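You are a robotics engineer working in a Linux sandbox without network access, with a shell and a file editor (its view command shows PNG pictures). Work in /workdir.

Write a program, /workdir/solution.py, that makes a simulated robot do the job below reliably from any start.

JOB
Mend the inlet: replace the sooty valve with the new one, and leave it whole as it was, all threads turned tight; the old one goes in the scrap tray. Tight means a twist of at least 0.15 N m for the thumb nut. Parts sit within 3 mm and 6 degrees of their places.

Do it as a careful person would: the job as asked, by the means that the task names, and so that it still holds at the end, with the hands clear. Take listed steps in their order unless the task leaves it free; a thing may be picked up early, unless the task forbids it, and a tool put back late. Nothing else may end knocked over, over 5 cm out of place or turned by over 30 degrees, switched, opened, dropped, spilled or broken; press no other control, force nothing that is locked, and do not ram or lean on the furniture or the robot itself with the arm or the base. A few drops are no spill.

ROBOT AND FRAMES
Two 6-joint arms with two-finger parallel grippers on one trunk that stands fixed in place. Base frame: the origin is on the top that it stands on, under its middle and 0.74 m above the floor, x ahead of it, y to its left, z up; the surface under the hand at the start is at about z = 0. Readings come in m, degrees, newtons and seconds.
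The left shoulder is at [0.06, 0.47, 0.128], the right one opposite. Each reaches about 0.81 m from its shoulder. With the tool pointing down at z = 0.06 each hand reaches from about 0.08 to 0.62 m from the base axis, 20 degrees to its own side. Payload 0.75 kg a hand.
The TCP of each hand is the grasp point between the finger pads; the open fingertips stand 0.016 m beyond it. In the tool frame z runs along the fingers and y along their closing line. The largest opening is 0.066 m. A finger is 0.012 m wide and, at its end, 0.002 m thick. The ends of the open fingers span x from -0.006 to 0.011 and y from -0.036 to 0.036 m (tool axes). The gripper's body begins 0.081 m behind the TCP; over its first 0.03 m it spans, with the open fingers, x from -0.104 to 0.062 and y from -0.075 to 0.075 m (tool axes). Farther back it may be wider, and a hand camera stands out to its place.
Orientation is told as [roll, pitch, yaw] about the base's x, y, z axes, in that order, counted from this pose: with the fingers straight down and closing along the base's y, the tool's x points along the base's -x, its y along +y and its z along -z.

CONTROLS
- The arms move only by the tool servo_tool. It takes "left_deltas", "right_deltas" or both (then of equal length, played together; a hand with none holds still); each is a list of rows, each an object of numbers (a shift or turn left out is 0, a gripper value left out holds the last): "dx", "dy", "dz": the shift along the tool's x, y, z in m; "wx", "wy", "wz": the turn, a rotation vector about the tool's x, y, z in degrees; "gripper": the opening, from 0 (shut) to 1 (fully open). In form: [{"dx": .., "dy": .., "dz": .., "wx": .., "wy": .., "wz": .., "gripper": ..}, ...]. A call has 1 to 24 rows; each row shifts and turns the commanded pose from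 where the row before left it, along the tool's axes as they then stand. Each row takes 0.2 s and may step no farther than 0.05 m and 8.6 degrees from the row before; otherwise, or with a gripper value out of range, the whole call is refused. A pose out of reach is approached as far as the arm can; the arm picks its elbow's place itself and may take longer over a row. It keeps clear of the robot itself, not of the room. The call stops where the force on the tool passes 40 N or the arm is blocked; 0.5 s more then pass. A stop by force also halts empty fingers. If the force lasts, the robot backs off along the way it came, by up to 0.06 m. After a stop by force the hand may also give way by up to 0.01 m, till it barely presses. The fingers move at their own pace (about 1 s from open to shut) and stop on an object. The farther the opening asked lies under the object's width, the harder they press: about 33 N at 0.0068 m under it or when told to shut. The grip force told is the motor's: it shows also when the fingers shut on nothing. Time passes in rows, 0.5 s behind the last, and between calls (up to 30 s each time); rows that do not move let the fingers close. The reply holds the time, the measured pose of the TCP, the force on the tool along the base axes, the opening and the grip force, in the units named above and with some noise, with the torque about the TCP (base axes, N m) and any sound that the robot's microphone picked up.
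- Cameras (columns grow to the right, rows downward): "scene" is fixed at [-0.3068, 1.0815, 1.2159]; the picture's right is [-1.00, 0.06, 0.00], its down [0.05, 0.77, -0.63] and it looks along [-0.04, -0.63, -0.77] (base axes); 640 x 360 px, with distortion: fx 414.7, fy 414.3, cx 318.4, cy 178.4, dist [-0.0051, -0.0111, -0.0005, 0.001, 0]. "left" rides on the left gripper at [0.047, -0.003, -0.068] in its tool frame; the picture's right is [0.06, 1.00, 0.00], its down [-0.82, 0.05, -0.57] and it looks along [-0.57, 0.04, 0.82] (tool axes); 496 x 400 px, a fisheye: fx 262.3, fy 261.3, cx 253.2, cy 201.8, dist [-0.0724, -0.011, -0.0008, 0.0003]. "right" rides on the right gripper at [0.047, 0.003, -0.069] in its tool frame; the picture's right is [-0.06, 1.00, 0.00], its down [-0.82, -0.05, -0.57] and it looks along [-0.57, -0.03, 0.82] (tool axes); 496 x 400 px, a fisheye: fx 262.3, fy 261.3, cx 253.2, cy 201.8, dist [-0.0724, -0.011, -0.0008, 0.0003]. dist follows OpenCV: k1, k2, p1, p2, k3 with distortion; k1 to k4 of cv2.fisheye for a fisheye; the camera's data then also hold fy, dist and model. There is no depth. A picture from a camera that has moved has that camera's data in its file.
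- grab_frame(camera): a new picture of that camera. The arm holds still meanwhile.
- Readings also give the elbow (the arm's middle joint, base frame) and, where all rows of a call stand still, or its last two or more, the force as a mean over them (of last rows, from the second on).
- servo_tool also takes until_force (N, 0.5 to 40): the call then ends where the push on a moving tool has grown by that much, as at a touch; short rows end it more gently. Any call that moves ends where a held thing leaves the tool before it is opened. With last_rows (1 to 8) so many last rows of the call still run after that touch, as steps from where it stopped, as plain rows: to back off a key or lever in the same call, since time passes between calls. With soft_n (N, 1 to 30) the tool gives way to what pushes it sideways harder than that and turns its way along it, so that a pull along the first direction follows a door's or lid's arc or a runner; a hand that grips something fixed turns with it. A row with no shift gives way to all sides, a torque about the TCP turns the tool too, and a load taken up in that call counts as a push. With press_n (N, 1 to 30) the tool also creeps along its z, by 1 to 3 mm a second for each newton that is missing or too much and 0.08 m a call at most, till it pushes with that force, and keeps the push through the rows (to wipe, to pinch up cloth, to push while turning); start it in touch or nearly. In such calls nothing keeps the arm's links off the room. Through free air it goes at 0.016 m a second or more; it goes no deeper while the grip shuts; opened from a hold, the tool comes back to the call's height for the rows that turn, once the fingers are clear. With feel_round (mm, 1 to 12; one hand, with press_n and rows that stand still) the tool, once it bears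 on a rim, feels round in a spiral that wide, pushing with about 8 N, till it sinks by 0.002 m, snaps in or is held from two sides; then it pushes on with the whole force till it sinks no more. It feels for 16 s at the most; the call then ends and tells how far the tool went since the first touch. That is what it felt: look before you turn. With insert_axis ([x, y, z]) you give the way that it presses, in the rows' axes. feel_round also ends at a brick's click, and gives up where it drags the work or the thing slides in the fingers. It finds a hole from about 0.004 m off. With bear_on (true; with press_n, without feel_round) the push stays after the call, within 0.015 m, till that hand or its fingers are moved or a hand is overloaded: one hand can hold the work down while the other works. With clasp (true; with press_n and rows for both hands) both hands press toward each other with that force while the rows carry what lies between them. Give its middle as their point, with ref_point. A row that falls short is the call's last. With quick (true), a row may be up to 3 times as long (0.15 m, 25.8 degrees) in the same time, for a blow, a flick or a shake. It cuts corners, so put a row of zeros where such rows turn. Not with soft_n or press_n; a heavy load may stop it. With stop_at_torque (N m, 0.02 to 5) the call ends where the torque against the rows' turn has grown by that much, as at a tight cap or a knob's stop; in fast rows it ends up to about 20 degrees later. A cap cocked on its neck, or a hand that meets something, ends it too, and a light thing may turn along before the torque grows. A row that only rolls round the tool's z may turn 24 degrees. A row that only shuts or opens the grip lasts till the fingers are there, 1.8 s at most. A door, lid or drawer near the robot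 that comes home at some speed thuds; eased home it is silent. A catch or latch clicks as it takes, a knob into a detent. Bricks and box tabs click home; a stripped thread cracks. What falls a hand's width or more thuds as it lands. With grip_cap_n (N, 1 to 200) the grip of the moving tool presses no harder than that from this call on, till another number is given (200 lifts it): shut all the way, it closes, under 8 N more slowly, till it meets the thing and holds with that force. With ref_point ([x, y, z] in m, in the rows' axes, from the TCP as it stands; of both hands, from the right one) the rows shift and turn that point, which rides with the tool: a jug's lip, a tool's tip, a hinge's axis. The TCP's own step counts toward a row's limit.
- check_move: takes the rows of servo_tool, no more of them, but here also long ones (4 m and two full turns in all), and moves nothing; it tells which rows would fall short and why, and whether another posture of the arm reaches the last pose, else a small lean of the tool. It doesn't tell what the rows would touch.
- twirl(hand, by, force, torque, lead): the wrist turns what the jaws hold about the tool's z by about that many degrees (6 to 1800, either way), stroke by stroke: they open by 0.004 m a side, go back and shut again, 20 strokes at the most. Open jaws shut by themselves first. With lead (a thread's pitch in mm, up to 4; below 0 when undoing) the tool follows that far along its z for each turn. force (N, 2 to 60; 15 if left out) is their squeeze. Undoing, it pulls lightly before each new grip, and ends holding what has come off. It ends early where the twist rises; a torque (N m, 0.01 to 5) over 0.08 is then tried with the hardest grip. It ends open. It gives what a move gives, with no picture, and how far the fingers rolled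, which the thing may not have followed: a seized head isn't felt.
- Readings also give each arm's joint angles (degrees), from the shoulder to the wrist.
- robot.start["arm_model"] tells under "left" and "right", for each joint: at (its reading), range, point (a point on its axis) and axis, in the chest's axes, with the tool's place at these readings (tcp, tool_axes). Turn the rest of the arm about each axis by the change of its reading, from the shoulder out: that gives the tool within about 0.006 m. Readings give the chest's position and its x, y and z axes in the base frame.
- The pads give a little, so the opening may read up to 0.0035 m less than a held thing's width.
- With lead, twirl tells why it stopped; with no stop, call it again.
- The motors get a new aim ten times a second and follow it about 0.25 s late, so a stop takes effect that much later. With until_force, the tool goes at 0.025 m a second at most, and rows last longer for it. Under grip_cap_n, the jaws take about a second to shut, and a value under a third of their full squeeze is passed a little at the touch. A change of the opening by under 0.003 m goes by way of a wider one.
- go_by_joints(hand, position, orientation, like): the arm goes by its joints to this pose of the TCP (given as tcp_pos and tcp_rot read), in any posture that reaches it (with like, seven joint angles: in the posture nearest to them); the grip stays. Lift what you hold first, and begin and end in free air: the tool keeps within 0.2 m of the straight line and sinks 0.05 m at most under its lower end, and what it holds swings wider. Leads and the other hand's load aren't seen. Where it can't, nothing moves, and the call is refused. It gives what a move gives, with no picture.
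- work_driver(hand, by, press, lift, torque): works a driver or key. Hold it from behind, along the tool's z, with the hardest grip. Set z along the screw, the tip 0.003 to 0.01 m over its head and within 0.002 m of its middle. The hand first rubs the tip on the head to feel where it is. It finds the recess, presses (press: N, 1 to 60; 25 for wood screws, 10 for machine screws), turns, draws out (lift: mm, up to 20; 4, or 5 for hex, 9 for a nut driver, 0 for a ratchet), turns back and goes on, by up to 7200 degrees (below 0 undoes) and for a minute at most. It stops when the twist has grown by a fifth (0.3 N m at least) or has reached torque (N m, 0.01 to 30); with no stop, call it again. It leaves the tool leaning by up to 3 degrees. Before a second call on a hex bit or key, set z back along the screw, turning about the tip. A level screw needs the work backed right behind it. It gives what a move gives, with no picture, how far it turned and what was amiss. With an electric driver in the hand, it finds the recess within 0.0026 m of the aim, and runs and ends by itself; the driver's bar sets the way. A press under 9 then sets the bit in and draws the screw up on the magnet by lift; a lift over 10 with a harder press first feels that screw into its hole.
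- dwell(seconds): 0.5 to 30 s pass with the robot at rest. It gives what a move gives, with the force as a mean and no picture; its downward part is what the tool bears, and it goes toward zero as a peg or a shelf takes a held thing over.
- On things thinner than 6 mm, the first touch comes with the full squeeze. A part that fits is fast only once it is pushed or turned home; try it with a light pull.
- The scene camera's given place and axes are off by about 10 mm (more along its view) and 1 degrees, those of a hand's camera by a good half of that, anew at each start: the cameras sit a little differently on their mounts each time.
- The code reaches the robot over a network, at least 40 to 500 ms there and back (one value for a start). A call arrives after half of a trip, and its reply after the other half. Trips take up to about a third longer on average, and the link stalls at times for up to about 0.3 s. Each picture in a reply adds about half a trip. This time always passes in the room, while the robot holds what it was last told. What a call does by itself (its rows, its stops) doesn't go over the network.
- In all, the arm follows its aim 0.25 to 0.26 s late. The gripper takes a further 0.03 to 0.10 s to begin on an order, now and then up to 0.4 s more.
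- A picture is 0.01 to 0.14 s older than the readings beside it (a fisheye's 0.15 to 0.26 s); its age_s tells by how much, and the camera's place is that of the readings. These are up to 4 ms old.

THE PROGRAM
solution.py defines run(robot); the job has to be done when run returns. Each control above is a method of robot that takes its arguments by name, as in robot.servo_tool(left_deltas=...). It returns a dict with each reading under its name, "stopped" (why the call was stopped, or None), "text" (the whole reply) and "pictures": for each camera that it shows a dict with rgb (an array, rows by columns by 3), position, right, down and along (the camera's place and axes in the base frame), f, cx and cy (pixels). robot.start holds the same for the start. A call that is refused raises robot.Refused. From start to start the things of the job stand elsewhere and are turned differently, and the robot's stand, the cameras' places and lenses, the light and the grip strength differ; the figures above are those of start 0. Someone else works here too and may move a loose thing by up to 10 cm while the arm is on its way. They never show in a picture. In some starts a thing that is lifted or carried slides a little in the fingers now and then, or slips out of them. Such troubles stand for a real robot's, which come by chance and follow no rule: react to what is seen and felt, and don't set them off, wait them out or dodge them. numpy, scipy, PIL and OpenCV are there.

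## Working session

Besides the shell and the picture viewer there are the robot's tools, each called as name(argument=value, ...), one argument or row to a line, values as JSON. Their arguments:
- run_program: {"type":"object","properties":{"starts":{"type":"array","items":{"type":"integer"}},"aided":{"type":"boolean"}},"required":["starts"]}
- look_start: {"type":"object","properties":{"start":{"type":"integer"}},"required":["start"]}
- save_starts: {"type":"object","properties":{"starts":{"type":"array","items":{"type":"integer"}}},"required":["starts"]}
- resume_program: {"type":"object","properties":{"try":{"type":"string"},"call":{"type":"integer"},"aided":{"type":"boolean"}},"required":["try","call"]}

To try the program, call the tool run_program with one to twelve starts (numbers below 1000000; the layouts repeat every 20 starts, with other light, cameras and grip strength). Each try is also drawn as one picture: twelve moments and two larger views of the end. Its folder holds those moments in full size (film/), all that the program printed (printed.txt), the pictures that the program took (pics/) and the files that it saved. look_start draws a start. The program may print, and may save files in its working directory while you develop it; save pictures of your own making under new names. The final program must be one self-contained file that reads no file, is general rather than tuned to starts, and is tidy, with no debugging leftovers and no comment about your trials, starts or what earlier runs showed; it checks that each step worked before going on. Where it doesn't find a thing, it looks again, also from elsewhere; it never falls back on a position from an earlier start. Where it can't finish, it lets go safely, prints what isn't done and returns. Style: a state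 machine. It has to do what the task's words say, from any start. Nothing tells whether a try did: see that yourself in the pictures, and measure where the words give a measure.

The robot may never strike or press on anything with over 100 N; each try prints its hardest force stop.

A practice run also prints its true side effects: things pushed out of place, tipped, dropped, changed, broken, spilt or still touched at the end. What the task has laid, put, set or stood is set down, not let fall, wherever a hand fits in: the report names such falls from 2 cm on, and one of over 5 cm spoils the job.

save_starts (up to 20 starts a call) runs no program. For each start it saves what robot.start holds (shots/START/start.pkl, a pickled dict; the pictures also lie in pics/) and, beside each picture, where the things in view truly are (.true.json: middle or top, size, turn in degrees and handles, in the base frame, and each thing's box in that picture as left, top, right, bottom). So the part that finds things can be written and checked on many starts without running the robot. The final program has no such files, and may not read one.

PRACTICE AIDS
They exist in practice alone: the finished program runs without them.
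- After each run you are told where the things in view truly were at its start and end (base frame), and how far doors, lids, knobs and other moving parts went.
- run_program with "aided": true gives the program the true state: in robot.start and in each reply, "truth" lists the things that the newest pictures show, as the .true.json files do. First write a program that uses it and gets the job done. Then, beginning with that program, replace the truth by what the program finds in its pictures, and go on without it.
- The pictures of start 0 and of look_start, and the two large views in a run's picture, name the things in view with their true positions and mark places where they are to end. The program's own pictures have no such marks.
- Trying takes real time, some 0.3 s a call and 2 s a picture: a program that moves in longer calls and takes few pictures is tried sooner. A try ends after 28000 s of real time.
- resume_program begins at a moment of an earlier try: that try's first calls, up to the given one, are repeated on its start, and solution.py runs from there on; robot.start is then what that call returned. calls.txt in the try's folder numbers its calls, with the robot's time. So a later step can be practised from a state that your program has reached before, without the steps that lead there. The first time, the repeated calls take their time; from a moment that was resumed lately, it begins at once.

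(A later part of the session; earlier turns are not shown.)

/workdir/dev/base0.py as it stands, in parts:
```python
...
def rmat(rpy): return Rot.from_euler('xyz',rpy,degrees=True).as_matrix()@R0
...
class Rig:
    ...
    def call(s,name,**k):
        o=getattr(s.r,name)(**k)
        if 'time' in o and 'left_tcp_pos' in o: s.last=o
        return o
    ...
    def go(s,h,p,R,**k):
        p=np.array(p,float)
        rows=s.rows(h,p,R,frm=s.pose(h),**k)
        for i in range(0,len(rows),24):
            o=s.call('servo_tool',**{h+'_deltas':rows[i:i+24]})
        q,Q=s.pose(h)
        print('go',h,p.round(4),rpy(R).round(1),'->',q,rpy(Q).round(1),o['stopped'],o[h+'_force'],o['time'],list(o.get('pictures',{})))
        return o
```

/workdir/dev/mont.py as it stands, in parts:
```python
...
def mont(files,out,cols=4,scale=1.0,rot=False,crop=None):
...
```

View /workdir/tmp/m.png

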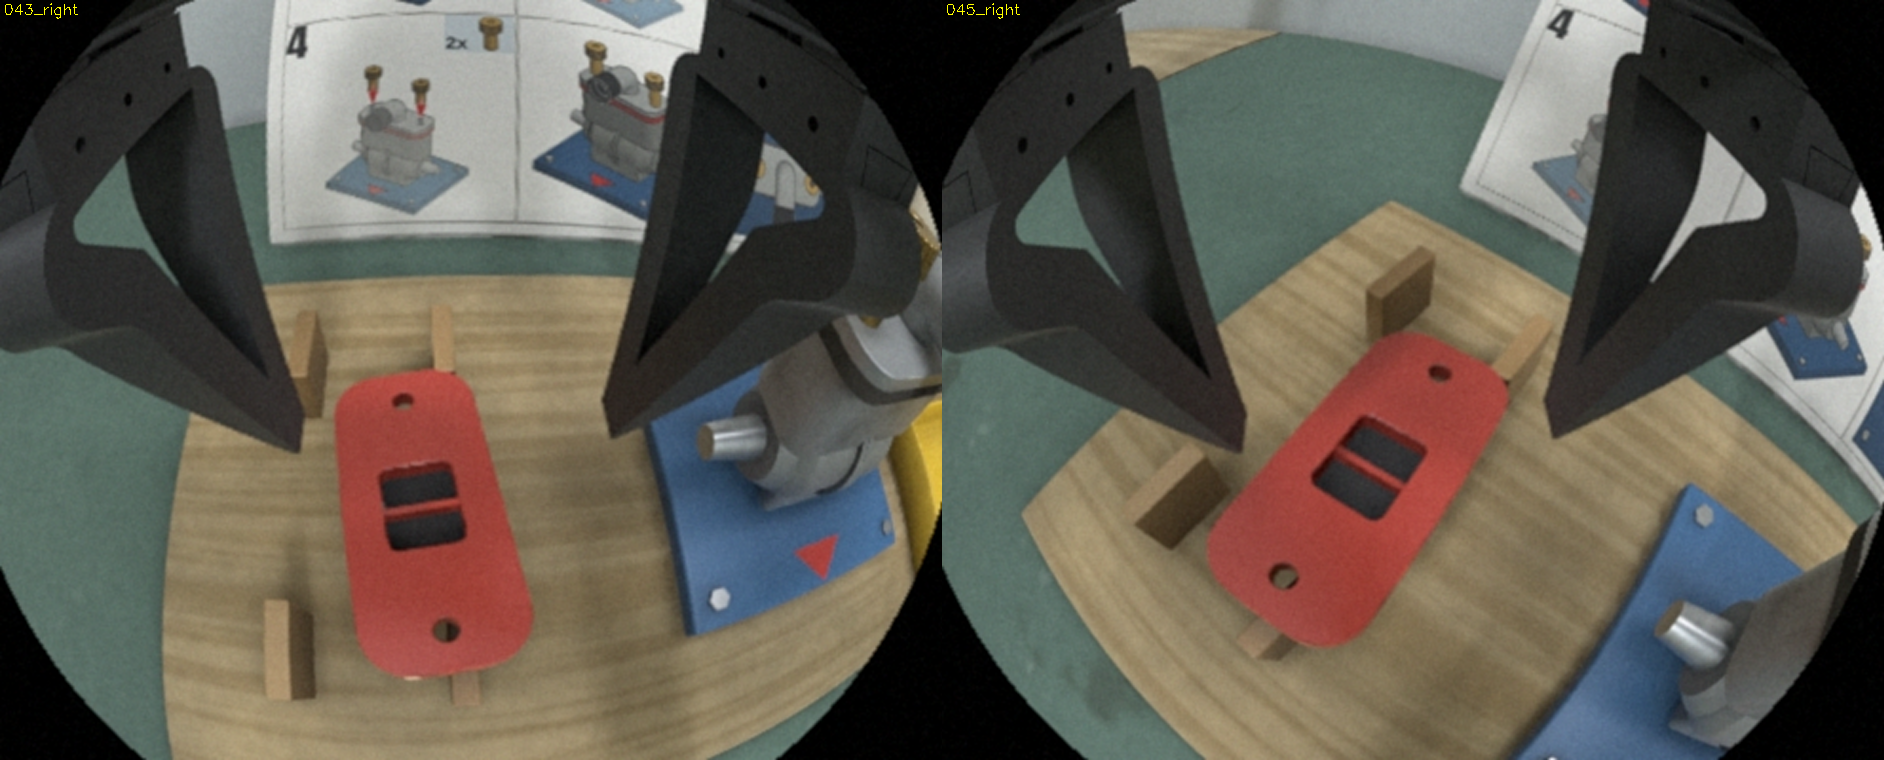

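View /workdir/tmp/m2.png

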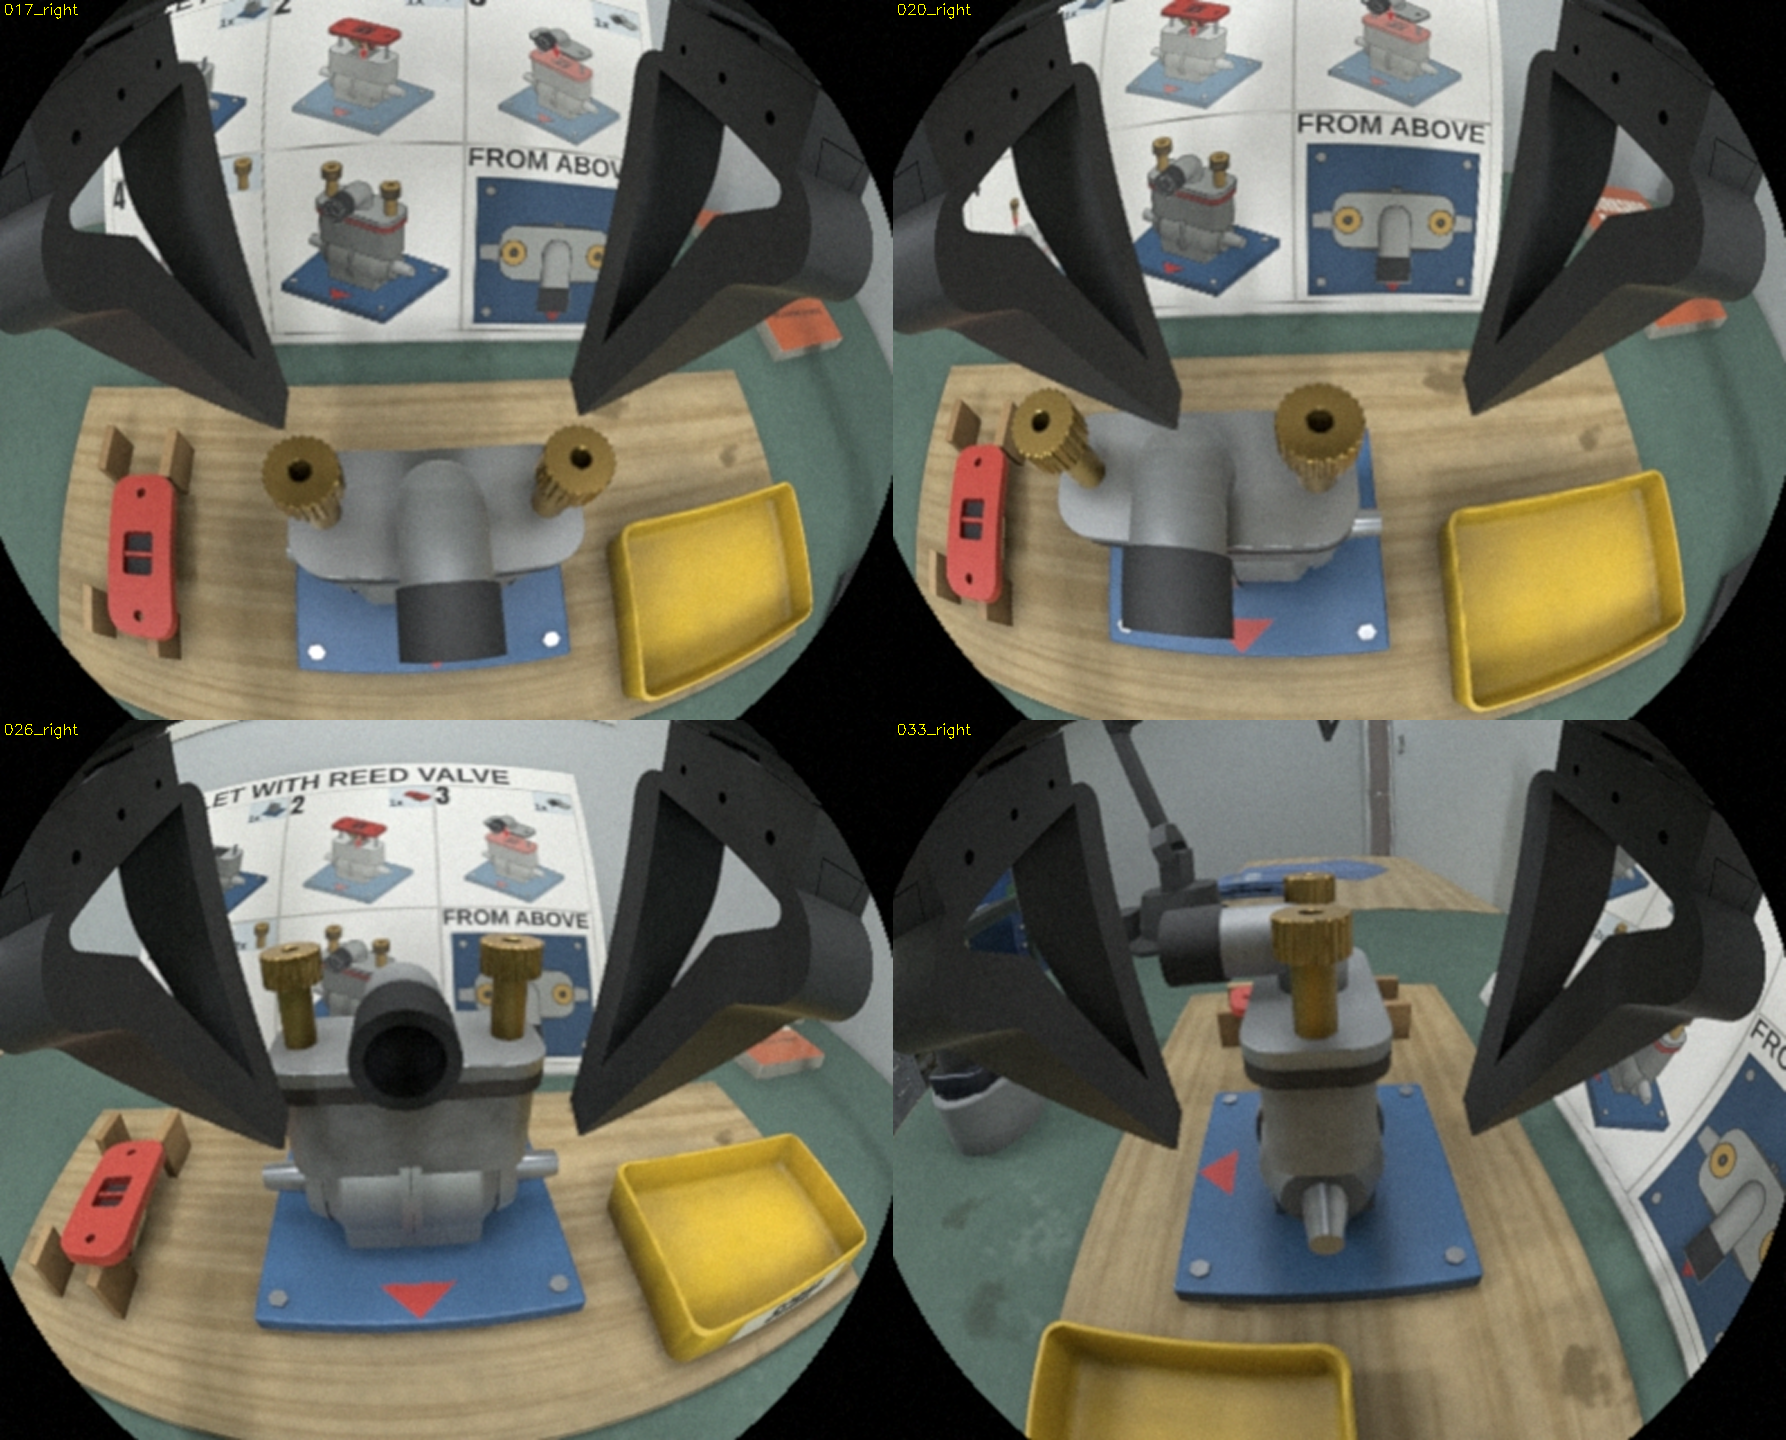

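```bash
cd /workdir; python3 - <<'EOF'
import sys; sys.path.insert(0,'dev')
from mont import *
import json,pickle
ims=[]
for s in range(20):
    d=pickle.load(open(f'shots/{s}/start.pkl','rb'))
    best=None
    for c in ('left','right','scene'):
        for t in json.load(open(f'shots/{s}/pics/000_{c}.true.json'))['things']:
            if t['name']=='new valve' and 'box' in t:
                b=t['box']; im=d['pictures'][c]['rgb'][:,:,::-1]
                cx,cy=(b[0]+b[2])//2,(b[1]+b[3])//2
                if best is None and 10<cy and 10<cx<im.shape[1]-10:
                    r=60 if c!='scene' else 30
                    cr=cv2.getRectSubPix(np.ascontiguousarray(im),(2*r,2*r),(cx,cy))
                    cr=cv2.resize(cr,(300,300),interpolation=cv2.INTER_CUBIC)
                    cv2.putText(cr,f"{s} {c} {t['tilt']} {t['yaw']} {t['foot_top_z']}",(3,14),0,0.45,(0,255,255),1)
                    best=cr
    ims.append(best if best is not None else np.zeros((300,300,3),np.uint8))
mont(ims,'tmp/m2.png',5)
EOF
```

```text
(no output)
```

View /workdir/tmp/m2.png

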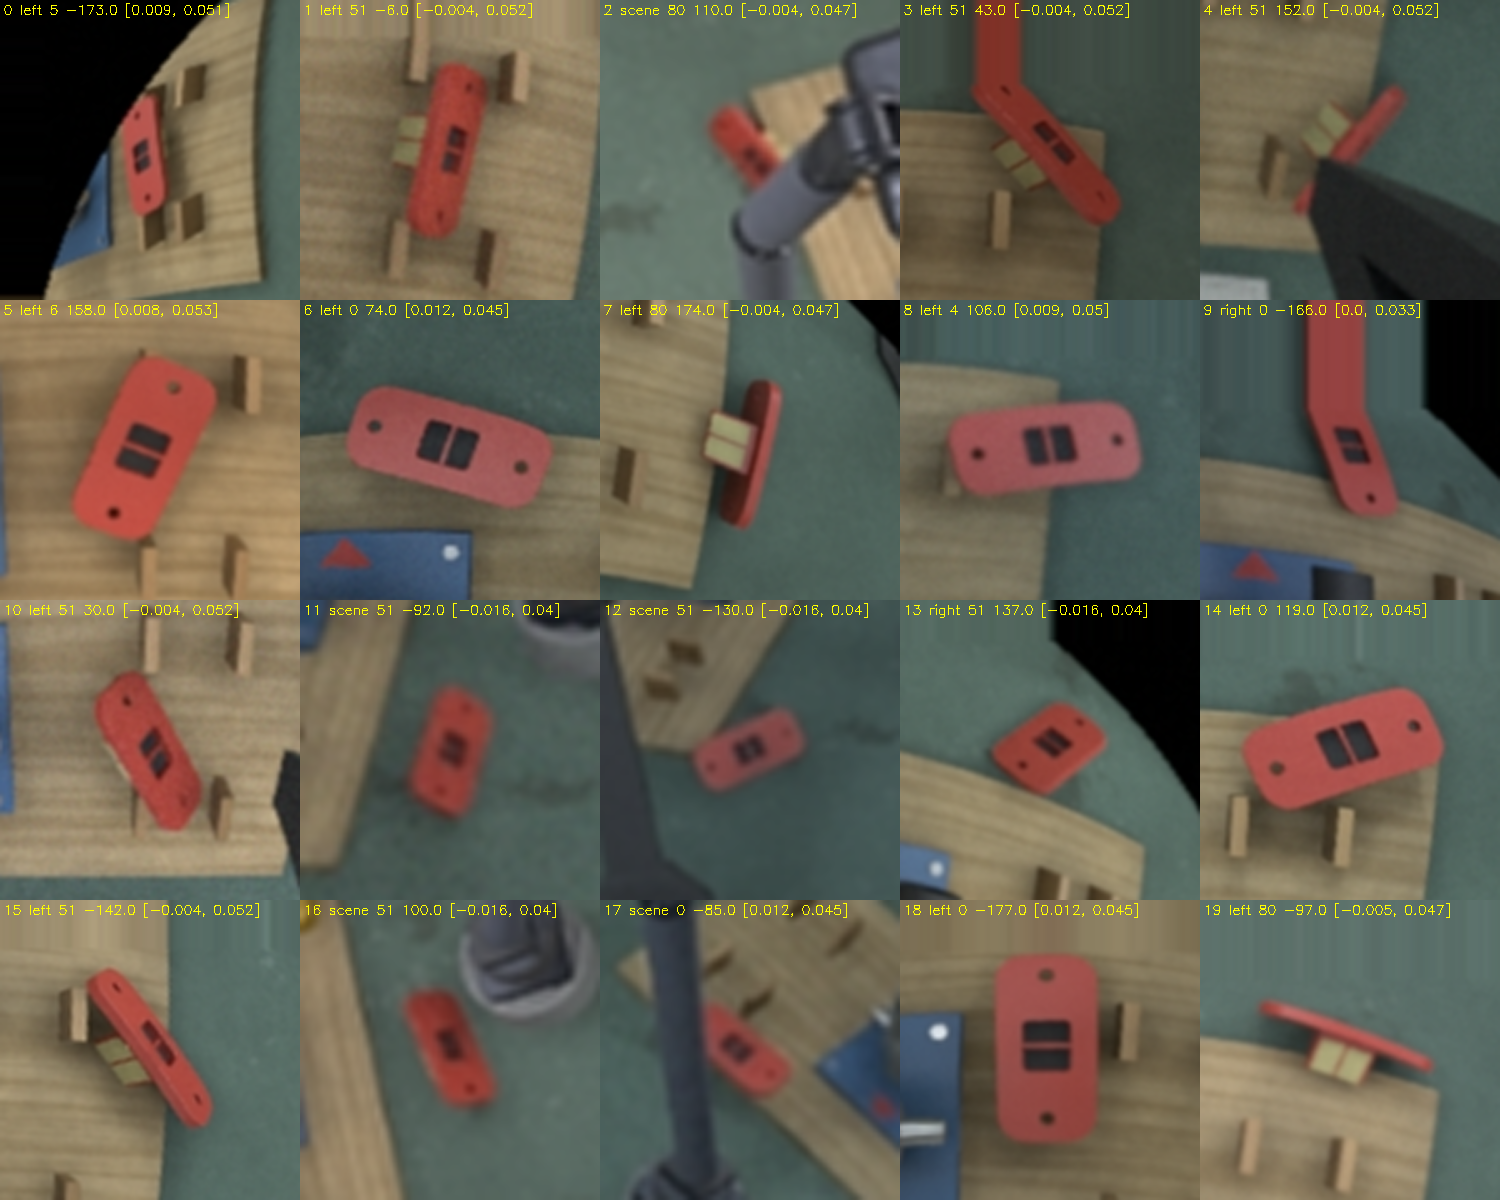

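```bash
cd /workdir
python3 - <<'EOF'
import sys; sys.path.insert(0,'/workdir/dev')
from mont import *
import cv2
a=cv2.imread('runs/002_start0/pics/033_right.png')[::-1,::-1]
b=cv2.imread('runs/002_start0/pics/026_right.png')[::-1,::-1]
A=cv2.resize(a[70:340,130:350],None,fx=4,fy=4,interpolation=cv2.INTER_CUBIC)
B=cv2.resize(b[100:370,125:345],None,fx=4,fy=4,interpolation=cv2.INTER_CUBIC)
cv2.imwrite('tmp/m.png',np.hstack([A,B]))
EOF
```

```text
(no output)
```

View /workdir/tmp/m.png

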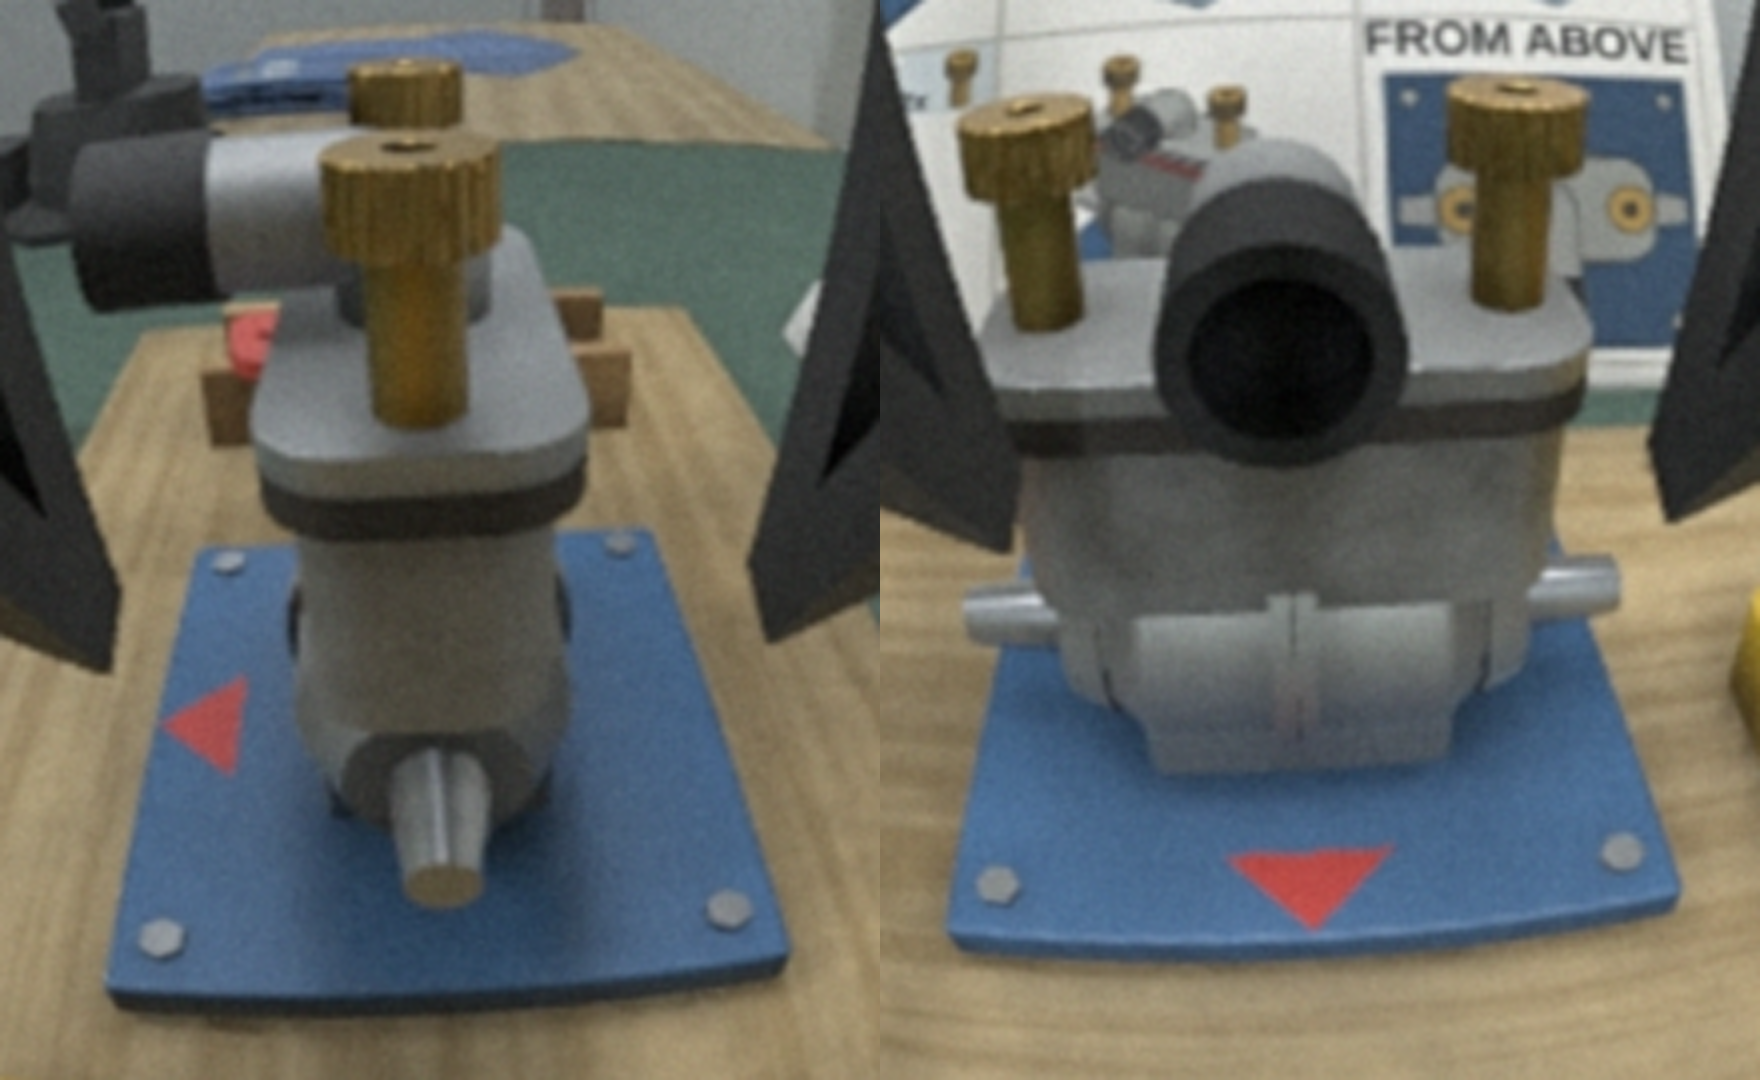

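```bash
cd /workdir; cat > dev/v0.py <<'EOF'
import numpy as np, cv2, json, glob, os, pickle
from scipy.spatial.transform import Rotation as Rot
from scipy.optimize import least_squares
def pose(R=np.eye(3),p=(0,0,0)):
    T=np.eye(4);T[:3,:3]=R;T[:3,3]=p;return T
def inv(T): return pose(T[:3,:3].T,-T[:3,:3].T@T[:3,3])
def apply(T,P): return np.asarray(P)@T[:3,:3].T+T[:3,3]
def twist(x): return pose(Rot.from_rotvec(x[3:]).as_matrix(),x[:3])
def untwist(T): return np.r_[T[:3,3],Rot.from_matrix(T[:3,:3]).as_rotvec()]
class V:
    def __init__(s,pic):
        s.rgb=pic['rgb'].astype(np.float32); s.f=np.array([pic['f'],pic['fy']]); s.c=np.array([pic['cx'],pic['cy']]); s.k=np.array(pic['dist'])
        R=np.array([pic['right'],pic['down'],pic['along']]).T
        s.read=pose(Rot.from_matrix(R).as_matrix(),pic['position'])
    def px(s,P):
        r=np.hypot(P[...,0],P[...,1])+1e-12; t=np.arctan2(r,P[...,2]); t2=t*t;k=s.k
        d=t*(1+t2*(k[0]+t2*(k[1]+t2*(k[2]+t2*k[3]))))
        return P[...,:2]*(d/r)[...,None]*s.f+s.c
def load(f):
    j=json.load(open(f[:-4]+'.json')); j['rgb']=cv2.imread(f)[:,:,::-1].copy(); return j
EOF
cat > dev/ba0.py <<'EOF'
import sys; sys.path.insert(0,'dev')
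from v0 import *
def z4(ox,oy,X,Y,s=4): return (495-(ox+(X+.5)/s-.5),399-(oy+(Y+.5)/s-.5))
L={'033':{k:z4(130,70,*v) for k,v in dict(bmm=(161,938),bpm=(729,909),bmp=(229,561),bpp=(620,543),cmm=(107,990),cpm=(789,955),cmp=(199,547),cpp=(652,530),tt=(163,724),tp=(247,677),tm=(233,778),nm=(408,148),sm=(442,884)).items()},
'026':{k:z4(125,100,v[0]-880,v[1]) for k,v in dict(bmp=(997,886),bmm=(1621,851),cmp=(950,935),cmm=(1680,890),tt=(1313,931),tp=(1227,857),tm=(1394,847),np=(1023,107),nm=(1518,87)).items()},
'017':{k:z4(0,0,*v,1.8) for k,v in dict(bmp=(317,652),bmm=(551,638),cmp=(299,672),cmm=(570,655),np=(299,470),nm=(581,458)).items()},
'020':{k:z4(0,0,v[0]-893,v[1],1.8) for k,v in dict(bmm=(1366,632),cmp=(1111,640),cmm=(1389,650),np=(1039,421),nm=(1319,421),tt=(1241,651),tm=(1274,619)).items()}}
def model(g):
    bx,by,bz,cz,t0,t1,ty,sy,sz=g
    d={}
    for a,sa in (('m',-1),('p',1)):
        for b,sb in (('m',-1),('p',1)):
            d['b'+a+b]=(sa*bx,sb*by,bz); d['c'+a+b]=(sa*.062,sb*.07,cz)
        d['n'+a]=(0,sa*.038,.153); d['t'+a]=(t1,sa*ty,cz); d['s'+a]=(0,sa*sy,sz)
    d['tt']=(t0,0,cz)
    return d
vs={k:V(load(f'runs/002_start0/pics/{k}_right.png')) for k in L}
H=pose(p=(.26,-.08,0))
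def res(x):
    m=model(x[:9]);o=[]
    for i,k in enumerate(L):
        T=inv(vs[k].read@twist(x[9+6*i:15+6*i]))@H
        for n,uv in L[k].items(): o+=list(vs[k].px(apply(T,np.array(m[n],float)))-uv)
    return np.r_[o,(x[7]-.07)*10]
r=least_squares(res,np.r_[.052,.06,.022,.02,-.058,-.04,.013,.07,.05,np.zeros(24)],x_scale=1e-3)
print(r.x[:9].round(4),np.abs(r.fun).max(),r.fun.std())
for i,k in enumerate(L):
    d=r.x[9+6*i:15+6*i]; Rw=vs[k].read[:3,:3]
    print(k,(Rw@d[:3]*1e3).round(1),np.degrees(Rw@d[3:]).round(2))
EOF
python3 dev/ba0.py
```

```text
[ 0.0514  0.0595  0.0243  0.0213 -0.0601 -0.0422  0.0161  0.0689  0.0536] 1.2563890779532585 0.39359756803075796
033 [  2.9 -12.3   8.5] [-3.55  0.16  0.04]
026 [-0.2 -1.5  7.5] [-1.51  1.86 -1.44]
017 [-0.2  5.5  3.2] [-1.81 -1.85 -0.48]
020 [-2.5  0.9  7.6] [-1.83 -0.12  0.03]
```

```bash
cd /workdir; cat dev/base0.py > solution.py; cat >> solution.py <<'EOF'
def run(robot):
    g=Rig(robot); log=[]
    tr=[t for t in robot.start['truth'] if t['name']=='inlet housing'][0]['centre']
    def step(h,p,R,still=0,pic=True,**k):
        p=np.array(p,float)
        rows=g.rows(h,p,R,**k)+[{}]*still
        o=g.call('servo_tool',**{h+'_deltas':rows}); g.cmd[h]=(p,R)
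        q,Q=g.pose(h)
        print(h,p.round(4),'err',((q-p)*1e3).round(1),np.degrees(Rot.from_matrix(Q@R.T).as_rotvec()).round(1),o['stopped'],o[h+'_force'],o['time'])
        rec=dict(h=h,cmd=(p,R),o={k:v for k,v in o.items() if k not in('pictures','truth')})
        if pic: rec['pic']=robot.grab_frame(camera=h)['pictures'][h]
        log.append(rec)
    h='right'; c=np.array([tr[0],tr[1]-0.02,0.19]); R=rmat([0,0,0])
    step(h,c,R)
    for i in range(3): step(h,c,R)
    for ax in range(3):
        p=c.copy()
        for d in [1,1,1,1,2,-1,-1,-1,-1,-2,-5,5]:
            p[ax]+=d*1e-3; step(h,p,R,still=2)
    for ax in range(3):
        a=np.zeros(3)
        for d in [1,1,2,-1,-1,-2]:
            a[ax]+=d; step(h,c,rmat(a),still=2)
    for yaw in [30,60,90,120,60,0,-30,-60,-90,-30,0]:
        step(h,c,rmat([0,0,yaw]),still=2)
    rng=np.random.default_rng(0)
    for i in range(20):
        step(h,c+rng.uniform([-.05,-.05,0],[.03,.03,.05]),rmat(rng.uniform([-10,-15,-30],[10,10,90])),still=2)
    pickle.dump(log,open('log.pkl','wb'))
EOF
```

```text
(no output)
```

run_program(
  starts=[0],
  aided=true,
)

```text
start 0: the program ran to its end; ended at 142 s after 178 calls; force stops 0; side effects: none; picture: runs/003_start0/film.png
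truly, at the start (base frame, m): new valve middle [0.248, 0.078, 0.03], turned -173.0 degrees; inlet manifold middle [0.245, -0.08, 0.13], turned -90.0 degrees; thumb nut middle [0.26, -0.042, 0.135], turned -90.0 degrees; thumb nut middle [0.26, -0.118, 0.135], turned -90.0 degrees; sooty valve middle [0.26, -0.08, 0.094], turned -90.0 degrees; scrap tray top [0.21, -0.255, 0.016], turned -90.0 degrees; scrap tray middle [0.21, -0.255, 0.027], turned -90.0 degrees; inlet housing middle [0.26, -0.08, 0.07], turned -90.0 degrees; reed valve board middle [0.26, -0.08, 0.021], turned -90.0 degrees; reed valve leaflet middle [0.517, -0.046, 0.133], turned -91.0 degrees; workshop manual middle [0.505, -0.48, 0.009], turned -84.0 degrees
truly, at the end (base frame, m): new valve middle [0.248, 0.078, 0.03], turned -173.0 degrees; inlet manifold middle [0.245, -0.08, 0.13], turned -90.0 degrees; thumb nut middle [0.26, -0.042, 0.135], turned -90.0 degrees; thumb nut middle [0.26, -0.118, 0.135], turned -90.0 degrees; sooty valve middle [0.26, -0.08, 0.094], turned -90.0 degrees; scrap tray top [0.21, -0.255, 0.016], turned -90.0 degrees; inlet housing middle [0.26, -0.08, 0.07], turned -90.0 degrees; reed valve board middle [0.26, -0.08, 0.021], turned -90.0 degrees; scrap tray middle [0.21, -0.255, 0.027], turned -90.0 degrees; reed valve leaflet middle [0.517, -0.046, 0.133], turned -91.0 degrees
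.1   0.19] err [ 0.   0.4 -4. ] [-0.8  0.2  0.3] None [-0.5, -0.8, -0.8] 84.3
right [ 0.26 -0.1   0.19] err [ 0.1  0.8 -3.8] [-0.7  0.2  0.2] None [1.1, 2.2, 0.6] 86.1
right [ 0.26 -0.1   0.19] err [ 0.8  1.  -4.1] [-0.5  0.1  0.2] None [2.5, 3.7, 1.7] 88.0
right [ 0.26 -0.1   0.19] err [ 0.6  1.  -4. ] [-0.5  0.1  0.4] None [1.8, 3.2, -0.4] 89.8
right [ 0.26 -0.1   0.19] err [ 0.5  0.7 -3.8] [-0.5  0.1 -0. ] None [0.2, 1.1, 0.4] 92.5
right [ 0.26 -0.1   0.19] err [-0.3  0.4 -3.8] [-0.5  0.3  0. ] None [0.8, 1.3, 0.3] 94.5
right [ 0.261  -0.1284  0.192 ] err [ 0.4  1.4 -5.7] [-1.   0.5 -0.2] None [2.5, 5.2, 1.1] 97.8
right [ 0.2585 -0.0916  0.2172] err [ 1.6  1.3 -5.7] [-1.   0.3 -0. ] None [4.1, 5.0, 1.6] 101.6
right [ 0.2786 -0.1473  0.2265] err [-0.2  0.2 -0.3] [-0.   0.  -0.1] None [-1.5, -3.0, -2.7] 104.4
right [ 0.234  -0.1162  0.1914] err [-0.5  2.  -5. ] [-1.   0.3  0.1] None [2.7, 4.8, 2.6] 105.9
right [ 0.2592 -0.1193  0.2399] err [ 1.   0.6 -8.2] [-0.9  0.3 -0.1] None [-0.1, 0.5, -2.9] 107.5
right [ 0.2651 -0.1189  0.1968] err [ 1.3  1.6 -6.2] [-0.7  0.4  0.1] None [3.0, 4.3, 1.9] 109.8
right [ 0.2489 -0.0788  0.2367] err [-0.6 -0.2 -0.8] [ 0.1  0.  -0. ] None [-2.1, -4.9, -2.0] 111.2
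right [ 0.2575 -0.123   0.2096] err [ 0.4  1.7 -4.8] [-0.8  0.4 -0.3] None [2.3, 4.9, 0.9] 113.3
right [ 0.2167 -0.0834  0.2294] err [ 1.  -1.7 -0.5] [-0.1 -0.3  0.2] None [-2.3, -4.9, -2.7] 116.2
right [ 0.2369 -0.138   0.2125] err [ 0.9  2.  -4.1] [-0.5  0.5  0.3] None [2.2, 4.7, 1.3] 117.8
right [ 0.2424 -0.1341  0.1945] err [-1.2  0.   1.3] [ 0.1 -0.3  0. ] None [-0.5, -2.0, -1.4] 120.8
right [ 0.226  -0.0746  0.2083] err [ 0.3 -1.  -0.2] [-0.2 -0.1 -0.1] None [-1.4, -4.2, -1.4] 122.9
right [ 0.2452 -0.0736  0.215 ] err [-0.2 -0.6 -0.2] [-0.4 -0.1 -0.1] None [-2.0, -5.3, -2.9] 124.3
right [ 0.2859 -0.1132  0.2279] err [ 0.8  2.  -6.6] [-1.   0.4  0.2] None [3.7, 4.3, 2.2] 126.2
right [ 0.2432 -0.0912  0.2256] err [ 2.2  0.6 -6.2] [-1.2  0.2  0. ] None [3.7, 4.9, 1.1] 127.6
right [ 0.2842 -0.0726  0.1907] err [ 0.4 -0.1  0.1] [-0.1  0.1 -0.4] None [-3.4, -6.3, -3.0] 129.7
right [ 0.2219 -0.0722  0.2345] err [ 0.5  2.1 -6.6] [-0.9  0.3  0.2] None [2.2, 5.2, 1.4] 132.9
right [ 0.2742 -0.0761  0.2033] err [-1.7 -0.7 -0.5] [-0.2  0.1 -0. ] None [-1.6, -1.9, -0.5] 136.2
right [ 0.2132 -0.0914  0.2207] err [ 0.9 -0.5 -0.9] [-0.3 -0.3 -0. ] None [-1.5, -4.9, -2.0] 140.0
right [ 0.2706 -0.109   0.2365] err [ 0.6 -1.3 -0.2] [-0.2 -0.3 -0.6] None [-3.8, -4.9, -3.4] 141.5
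```

```bash
cd /workdir; cat runs/003*/printed.txt; ls runs/003*
```

```text
right [ 0.26 -0.1   0.19] err [-0.8 -1.3 -0.4] [-0.4  0.2 -0.1] None [-1.8, -3.1, -0.4] 1.6
right [ 0.26 -0.1   0.19] err [ 0.2 -0.1 -0.2] [-0.2  0.  -0.1] None [-0.5, -1.9, 0.0] 2.4
right [ 0.26 -0.1   0.19] err [ 0.2  0.  -0.2] [-0.2  0.  -0.1] None [0.0, -1.4, 0.5] 3.3
right [ 0.26 -0.1   0.19] err [ 0.2  0.  -0.2] [-0.1  0.  -0.1] None [-0.5, -2.3, 1.6] 4.1
right [ 0.261 -0.1    0.19 ] err [-0.7  0.1 -0.2] [-0.1 -0.1 -0.1] None [-1.3, -3.6, -0.8] 5.4
right [ 0.262 -0.1    0.19 ] err [-1.2  0.3  0.2] [ 0.  -0.1  0. ] None [-2.7, -3.9, -1.3] 6.6
right [ 0.263 -0.1    0.19 ] err [-1.8  0.1  0.2] [ 0.  -0.1  0. ] None [-2.0, -3.6, -0.5] 7.9
right [ 0.264 -0.1    0.19 ] err [-1.6  0.1 -0.2] [-0.1 -0.1 -0. ] None [-2.2, -4.1, -1.9] 9.2
right [ 0.266 -0.1    0.19 ] err [-1.7  0.  -0.4] [-0.1 -0.1 -0.1] None [-2.2, -3.8, -2.5] 10.4
right [ 0.265 -0.1    0.19 ] err [-0.6  0.  -0.4] [-0.  -0.1 -0.1] None [-0.7, -1.7, -1.3] 11.6
right [ 0.264 -0.1    0.19 ] err [ 0.4  0.1 -0.4] [-0.1 -0.1 -0.1] None [0.5, 0.2, 0.9] 12.9
right [ 0.263 -0.1    0.19 ] err [ 0.8  0.4 -0.5] [-0.1 -0.1 -0. ] None [0.5, 0.5, 0.4] 14.2
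right [ 0.262 -0.1    0.19 ] err [ 1.2  0.5 -0.3] [-0.1 -0.1 -0. ] None [0.2, 0.2, -0.9] 15.4
right [ 0.26 -0.1   0.19] err [ 1.   0.7 -2. ] [-0.3  0.   0. ] None [2.7, 3.5, 1.0] 16.6
right [ 0.255 -0.1    0.19 ] err [ 1.4  1.2 -4.5] [-0.7  0.2  0. ] None [2.3, 4.2, 1.0] 17.9
right [ 0.26 -0.1   0.19] err [-1.7  0.1 -4.4] [-0.7  0.2  0. ] None [-0.1, -1.3, -0.6] 19.2
right [ 0.26  -0.099  0.19 ] err [-1.3 -0.4 -3.8] [-0.5  0.1  0. ] None [-1.4, -2.5, -1.4] 20.4
right [ 0.26  -0.098  0.19 ] err [-0.5 -0.3 -1.8] [-0.2 -0.1 -0. ] None [-1.7, -2.9, -1.8] 21.7
right [ 0.26  -0.097  0.19 ] err [-0.5 -1.2 -1.6] [-0.2 -0.1 -0. ] None [-1.7, -2.3, -0.9] 22.9
right [ 0.26  -0.096  0.19 ] err [ 0.  -1.3 -0.3] [ 0.  -0.2  0. ] None [-2.6, -2.9, -1.7] 24.1
right [ 0.26  -0.094  0.19 ] err [ 0.7 -2.1  0.4] [ 0.  -0.2  0. ] None [-2.6, -3.7, -2.3] 25.4
right [ 0.26  -0.095  0.19 ] err [ 0.7 -0.9  0.5] [ 0.  -0.2  0. ] None [-1.5, -2.6, -0.9] 26.6
right [ 0.26  -0.096  0.19 ] err [0.7 0.1 0.5] [ 0.  -0.2  0. ] None [-0.7, -1.4, -0.7] 27.9
right [ 0.26  -0.097  0.19 ] err [0.6 1.1 0.4] [ 0.  -0.2  0. ] None [1.2, 0.7, 0.2] 29.1
right [ 0.26  -0.098  0.19 ] err [ 0.3  1.6 -0.7] [-0.2 -0.1 -0. ] None [1.2, 2.7, 0.8] 30.4
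right [ 0.26 -0.1   0.19] err [-0.2  2.3 -2.7] [-0.5  0.1  0. ] None [1.8, 3.8, 1.5] 31.6
right [ 0.26  -0.105  0.19 ] err [ 0.4  2.4 -6.2] [-0.9  0.3  0. ] None [2.0, 5.9, 0.7] 32.9
right [ 0.26 -0.1   0.19] err [ 0.3 -0.5 -3.8] [-0.5  0.1  0. ] None [-0.9, -2.5, -2.0] 34.1
right [ 0.26  -0.1    0.191] err [ 0.3 -0.6 -4.2] [-0.5  0.   0. ] None [-1.2, -1.9, -2.7] 35.4
right [ 0.26  -0.1    0.192] err [ 0.4 -0.6 -3.7] [-0.5  0.   0. ] None [-1.2, -2.5, -2.4] 36.6
right [ 0.26  -0.1    0.193] err [ 0.5 -0.3 -3.5] [-0.4  0.   0. ] None [-1.6, -1.1, -2.4] 37.9
right [ 0.26  -0.1    0.194] err [ 0.2 -0.8 -4.2] [-0.5  0.1  0. ] None [-0.7, -1.4, -3.0] 39.1
right [ 0.26  -0.1    0.196] err [ 0.5 -0.2 -4.2] [-0.5  0.   0. ] None [-1.4, -2.8, -2.6] 40.4
right [ 0.26  -0.1    0.195] err [ 0.6 -0.1 -3. ] [-0.5  0.   0. ] None [-1.2, -1.7, -2.5] 41.6
right [ 0.26  -0.1    0.194] err [ 0.5 -0.1 -1.9] [-0.4  0.   0. ] None [1.1, 0.6, -0.3] 42.9
right [ 0.26  -0.1    0.193] err [ 0.5 -0.1 -0.9] [-0.4  0.   0. ] None [1.1, 1.8, 1.3] 44.1
right [ 0.26  -0.1    0.192] err [0.7 0.3 0. ] [-0.3  0.   0. ] None [0.2, 1.7, 1.6] 45.4
right [ 0.26 -0.1   0.19] err [0.9 0.6 0.8] [-0.1 -0.2 -0. ] None [0.8, 2.7, 2.1] 46.6
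right [ 0.26  -0.1    0.185] err [0.4 0.5 0.4] [-0.2 -0.1 -0. ] None [0.1, 2.7, 1.7] 47.9
right [ 0.26 -0.1   0.19] err [ 0.2 -0.5 -3.5] [-0.4  0.   0. ] None [-1.6, -2.7, -1.5] 49.1
right [ 0.26 -0.1   0.19] err [ 0.   1.3 -3.3] [-0.9  0.1  0. ] None [2.2, 3.2, 1.1] 50.4
right [ 0.26 -0.1   0.19] err [-0.4  1.5 -5.8] [-1.2  0.2  0. ] None [2.8, 6.1, 0.7] 51.6
right [ 0.26 -0.1   0.19] err [-0.1  1.2 -5.4] [-0.9  0.4  0. ] None [2.1, 6.0, 0.7] 52.9
right [ 0.26 -0.1   0.19] err [ 0.4 -0.5 -5.1] [-0.4  0.2  0. ] None [-0.4, -0.5, -2.0] 54.1
right [ 0.26 -0.1   0.19] err [-0.3 -1.4 -1.3] [-0.1 -0.1 -0.1] None [-2.2, -3.1, -2.3] 55.4
right [ 0.26 -0.1   0.19] err [-0.5 -1.   0.2] [0.1 0.  0. ] None [-1.8, -4.5, -1.6] 56.6
right [ 0.26 -0.1   0.19] err [-1.  -0.6 -0.3] [-0.2 -0.2  0. ] None [-1.5, -4.4, -2.0] 57.9
right [ 0.26 -0.1   0.19] err [-1.3 -0.7  0.7] [-0.  -0.5 -0.1] None [-2.3, -4.3, -1.3] 59.1
right [ 0.26 -0.1   0.19] err [-0.4 -0.5  0. ] [ 0.  -0.3  0. ] None [-2.8, -2.7, -2.2] 60.3
right [ 0.26 -0.1   0.19] err [ 0.8 -0.1 -0.1] [0.  0.3 0. ] None [0.9, 1.1, 0.6] 61.6
right [ 0.26 -0.1   0.19] err [ 1.1  0.5 -2.1] [-0.4  0.1  0. ] None [1.0, 0.8, 0.6] 62.8
right [ 0.26 -0.1   0.19] err [ 1.1  1.6 -6. ] [-0.7  0.5  0. ] None [1.7, 3.6, 0.4] 64.1
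right [ 0.26 -0.1   0.19] err [ 1.   1.6 -5.9] [-0.7  0.3 -0.2] None [2.4, 4.9, 1.2] 65.3
right [ 0.26 -0.1   0.19] err [ 1.4  1.3 -5.8] [-0.8  0.2 -0.5] None [1.8, 4.5, 0.3] 66.6
right [ 0.26 -0.1   0.19] err [ 1.   1.4 -5.7] [-0.7  0.3 -0.1] None [1.8, 2.6, -0.9] 67.8
right [ 0.26 -0.1   0.19] err [ 1.4  1.1 -5.6] [-0.8  0.2 -0.1] None [1.9, 3.7, 0.4] 69.1
right [ 0.26 -0.1   0.19] err [ 1.1  0.9 -5.2] [-0.8  0.2  0.1] None [1.8, 3.0, -0.6] 70.3
right [ 0.26 -0.1   0.19] err [ 0.8  0.9 -5.1] [-0.7  0.3  0.1] None [1.7, 3.1, -1.1] 71.6
right [ 0.26 -0.1   0.19] err [ 0.6  1.2 -5.2] [-0.6  0.3  0.1] None [0.9, 2.0, -0.4] 73.4
right [ 0.26 -0.1   0.19] err [ 1.   1.  -5.3] [-0.6  0.1 -0.2] None [2.7, 4.9, 1.4] 75.3
right [ 0.26 -0.1   0.19] err [ 0.9  1.1 -5.4] [-0.5  0.1 -0.3] None [2.2, 4.7, 1.3] 77.1
right [ 0.26 -0.1   0.19] err [ 0.3  0.  -5.1] [-0.9  0.3 -0.3] None [0.6, 0.1, -0.9] 79.0
right [ 0.26 -0.1   0.19] err [-0.2  0.4 -4.7] [-0.7  0.3  0.6] None [-0.6, 0.1, -1.7] 81.6
right [ 0.26 -0.1   0.19] err [ 0.   0.4 -4. ] [-0.8  0.2  0.3] None [-0.5, -0.8, -0.8] 84.3
right [ 0.26 -0.1   0.19] err [ 0.1  0.8 -3.8] [-0.7  0.2  0.2] None [1.1, 2.2, 0.6] 86.1
right [ 0.26 -0.1   0.19] err [ 0.8  1.  -4.1] [-0.5  0.1  0.2] None [2.5, 3.7, 1.7] 88.0
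right [ 0.26 -0.1   0.19] err [ 0.6  1.  -4. ] [-0.5  0.1  0.4] None [1.8, 3.2, -0.4] 89.8
right [ 0.26 -0.1   0.19] err [ 0.5  0.7 -3.8] [-0.5  0.1 -0. ] None [0.2, 1.1, 0.4] 92.5
right [ 0.26 -0.1   0.19] err [-0.3  0.4 -3.8] [-0.5  0.3  0. ] None [0.8, 1.3, 0.3] 94.5
right [ 0.261  -0.1284  0.192 ] err [ 0.4  1.4 -5.7] [-1.   0.5 -0.2] None [2.5, 5.2, 1.1] 97.8
right [ 0.2585 -0.0916  0.2172] err [ 1.6  1.3 -5.7] [-1.   0.3 -0. ] None [4.1, 5.0, 1.6] 101.6
right [ 0.2786 -0.1473  0.2265] err [-0.2  0.2 -0.3] [-0.   0.  -0.1] None [-1.5, -3.0, -2.7] 104.4
right [ 0.234  -0.1162  0.1914] err [-0.5  2.  -5. ] [-1.   0.3  0.1] None [2.7, 4.8, 2.6] 105.9
right [ 0.2592 -0.1193  0.2399] err [ 1.   0.6 -8.2] [-0.9  0.3 -0.1] None [-0.1, 0.5, -2.9] 107.5
right [ 0.2651 -0.1189  0.1968] err [ 1.3  1.6 -6.2] [-0.7  0.4  0.1] None [3.0, 4.3, 1.9] 109.8
right [ 0.2489 -0.0788  0.2367] err [-0.6 -0.2 -0.8] [ 0.1  0.  -0. ] None [-2.1, -4.9, -2.0] 111.2
right [ 0.2575 -0.123   0.2096] err [ 0.4  1.7 -4.8] [-0.8  0.4 -0.3] None [2.3, 4.9, 0.9] 113.3
right [ 0.2167 -0.0834  0.2294] err [ 1.  -1.7 -0.5] [-0.1 -0.3  0.2] None [-2.3, -4.9, -2.7] 116.2
right [ 0.2369 -0.138   0.2125] err [ 0.9  2.  -4.1] [-0.5  0.5  0.3] None [2.2, 4.7, 1.3] 117.8
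right [ 0.2424 -0.1341  0.1945] err [-1.2  0.   1.3] [ 0.1 -0.3  0. ] None [-0.5, -2.0, -1.4] 120.8
right [ 0.226  -0.0746  0.2083] err [ 0.3 -1.  -0.2] [-0.2 -0.1 -0.1] None [-1.4, -4.2, -1.4] 122.9
right [ 0.2452 -0.0736  0.215 ] err [-0.2 -0.6 -0.2] [-0.4 -0.1 -0.1] None [-2.0, -5.3, -2.9] 124.3
right [ 0.2859 -0.1132  0.2279] err [ 0.8  2.  -6.6] [-1.   0.4  0.2] None [3.7, 4.3, 2.2] 126.2
right [ 0.2432 -0.0912  0.2256] err [ 2.2  0.6 -6.2] [-1.2  0.2  0. ] None [3.7, 4.9, 1.1] 127.6
right [ 0.2842 -0.0726  0.1907] err [ 0.4 -0.1  0.1] [-0.1  0.1 -0.4] None [-3.4, -6.3, -3.0] 129.7
right [ 0.2219 -0.0722  0.2345] err [ 0.5  2.1 -6.6] [-0.9  0.3  0.2] None [2.2, 5.2, 1.4] 132.9
right [ 0.2742 -0.0761  0.2033] err [-1.7 -0.7 -0.5] [-0.2  0.1 -0. ] None [-1.6, -1.9, -0.5] 136.2
right [ 0.2132 -0.0914  0.2207] err [ 0.9 -0.5 -0.9] [-0.3 -0.3 -0. ] None [-1.5, -4.9, -2.0] 140.0
right [ 0.2706 -0.109   0.2365] err [ 0.6 -1.3 -0.2] [-0.2 -0.3 -0.6] None [-3.8, -4.9, -3.4] 141.5
calls.txt
film
film.png
log.pkl
pics
printed.txt
solution.py
```

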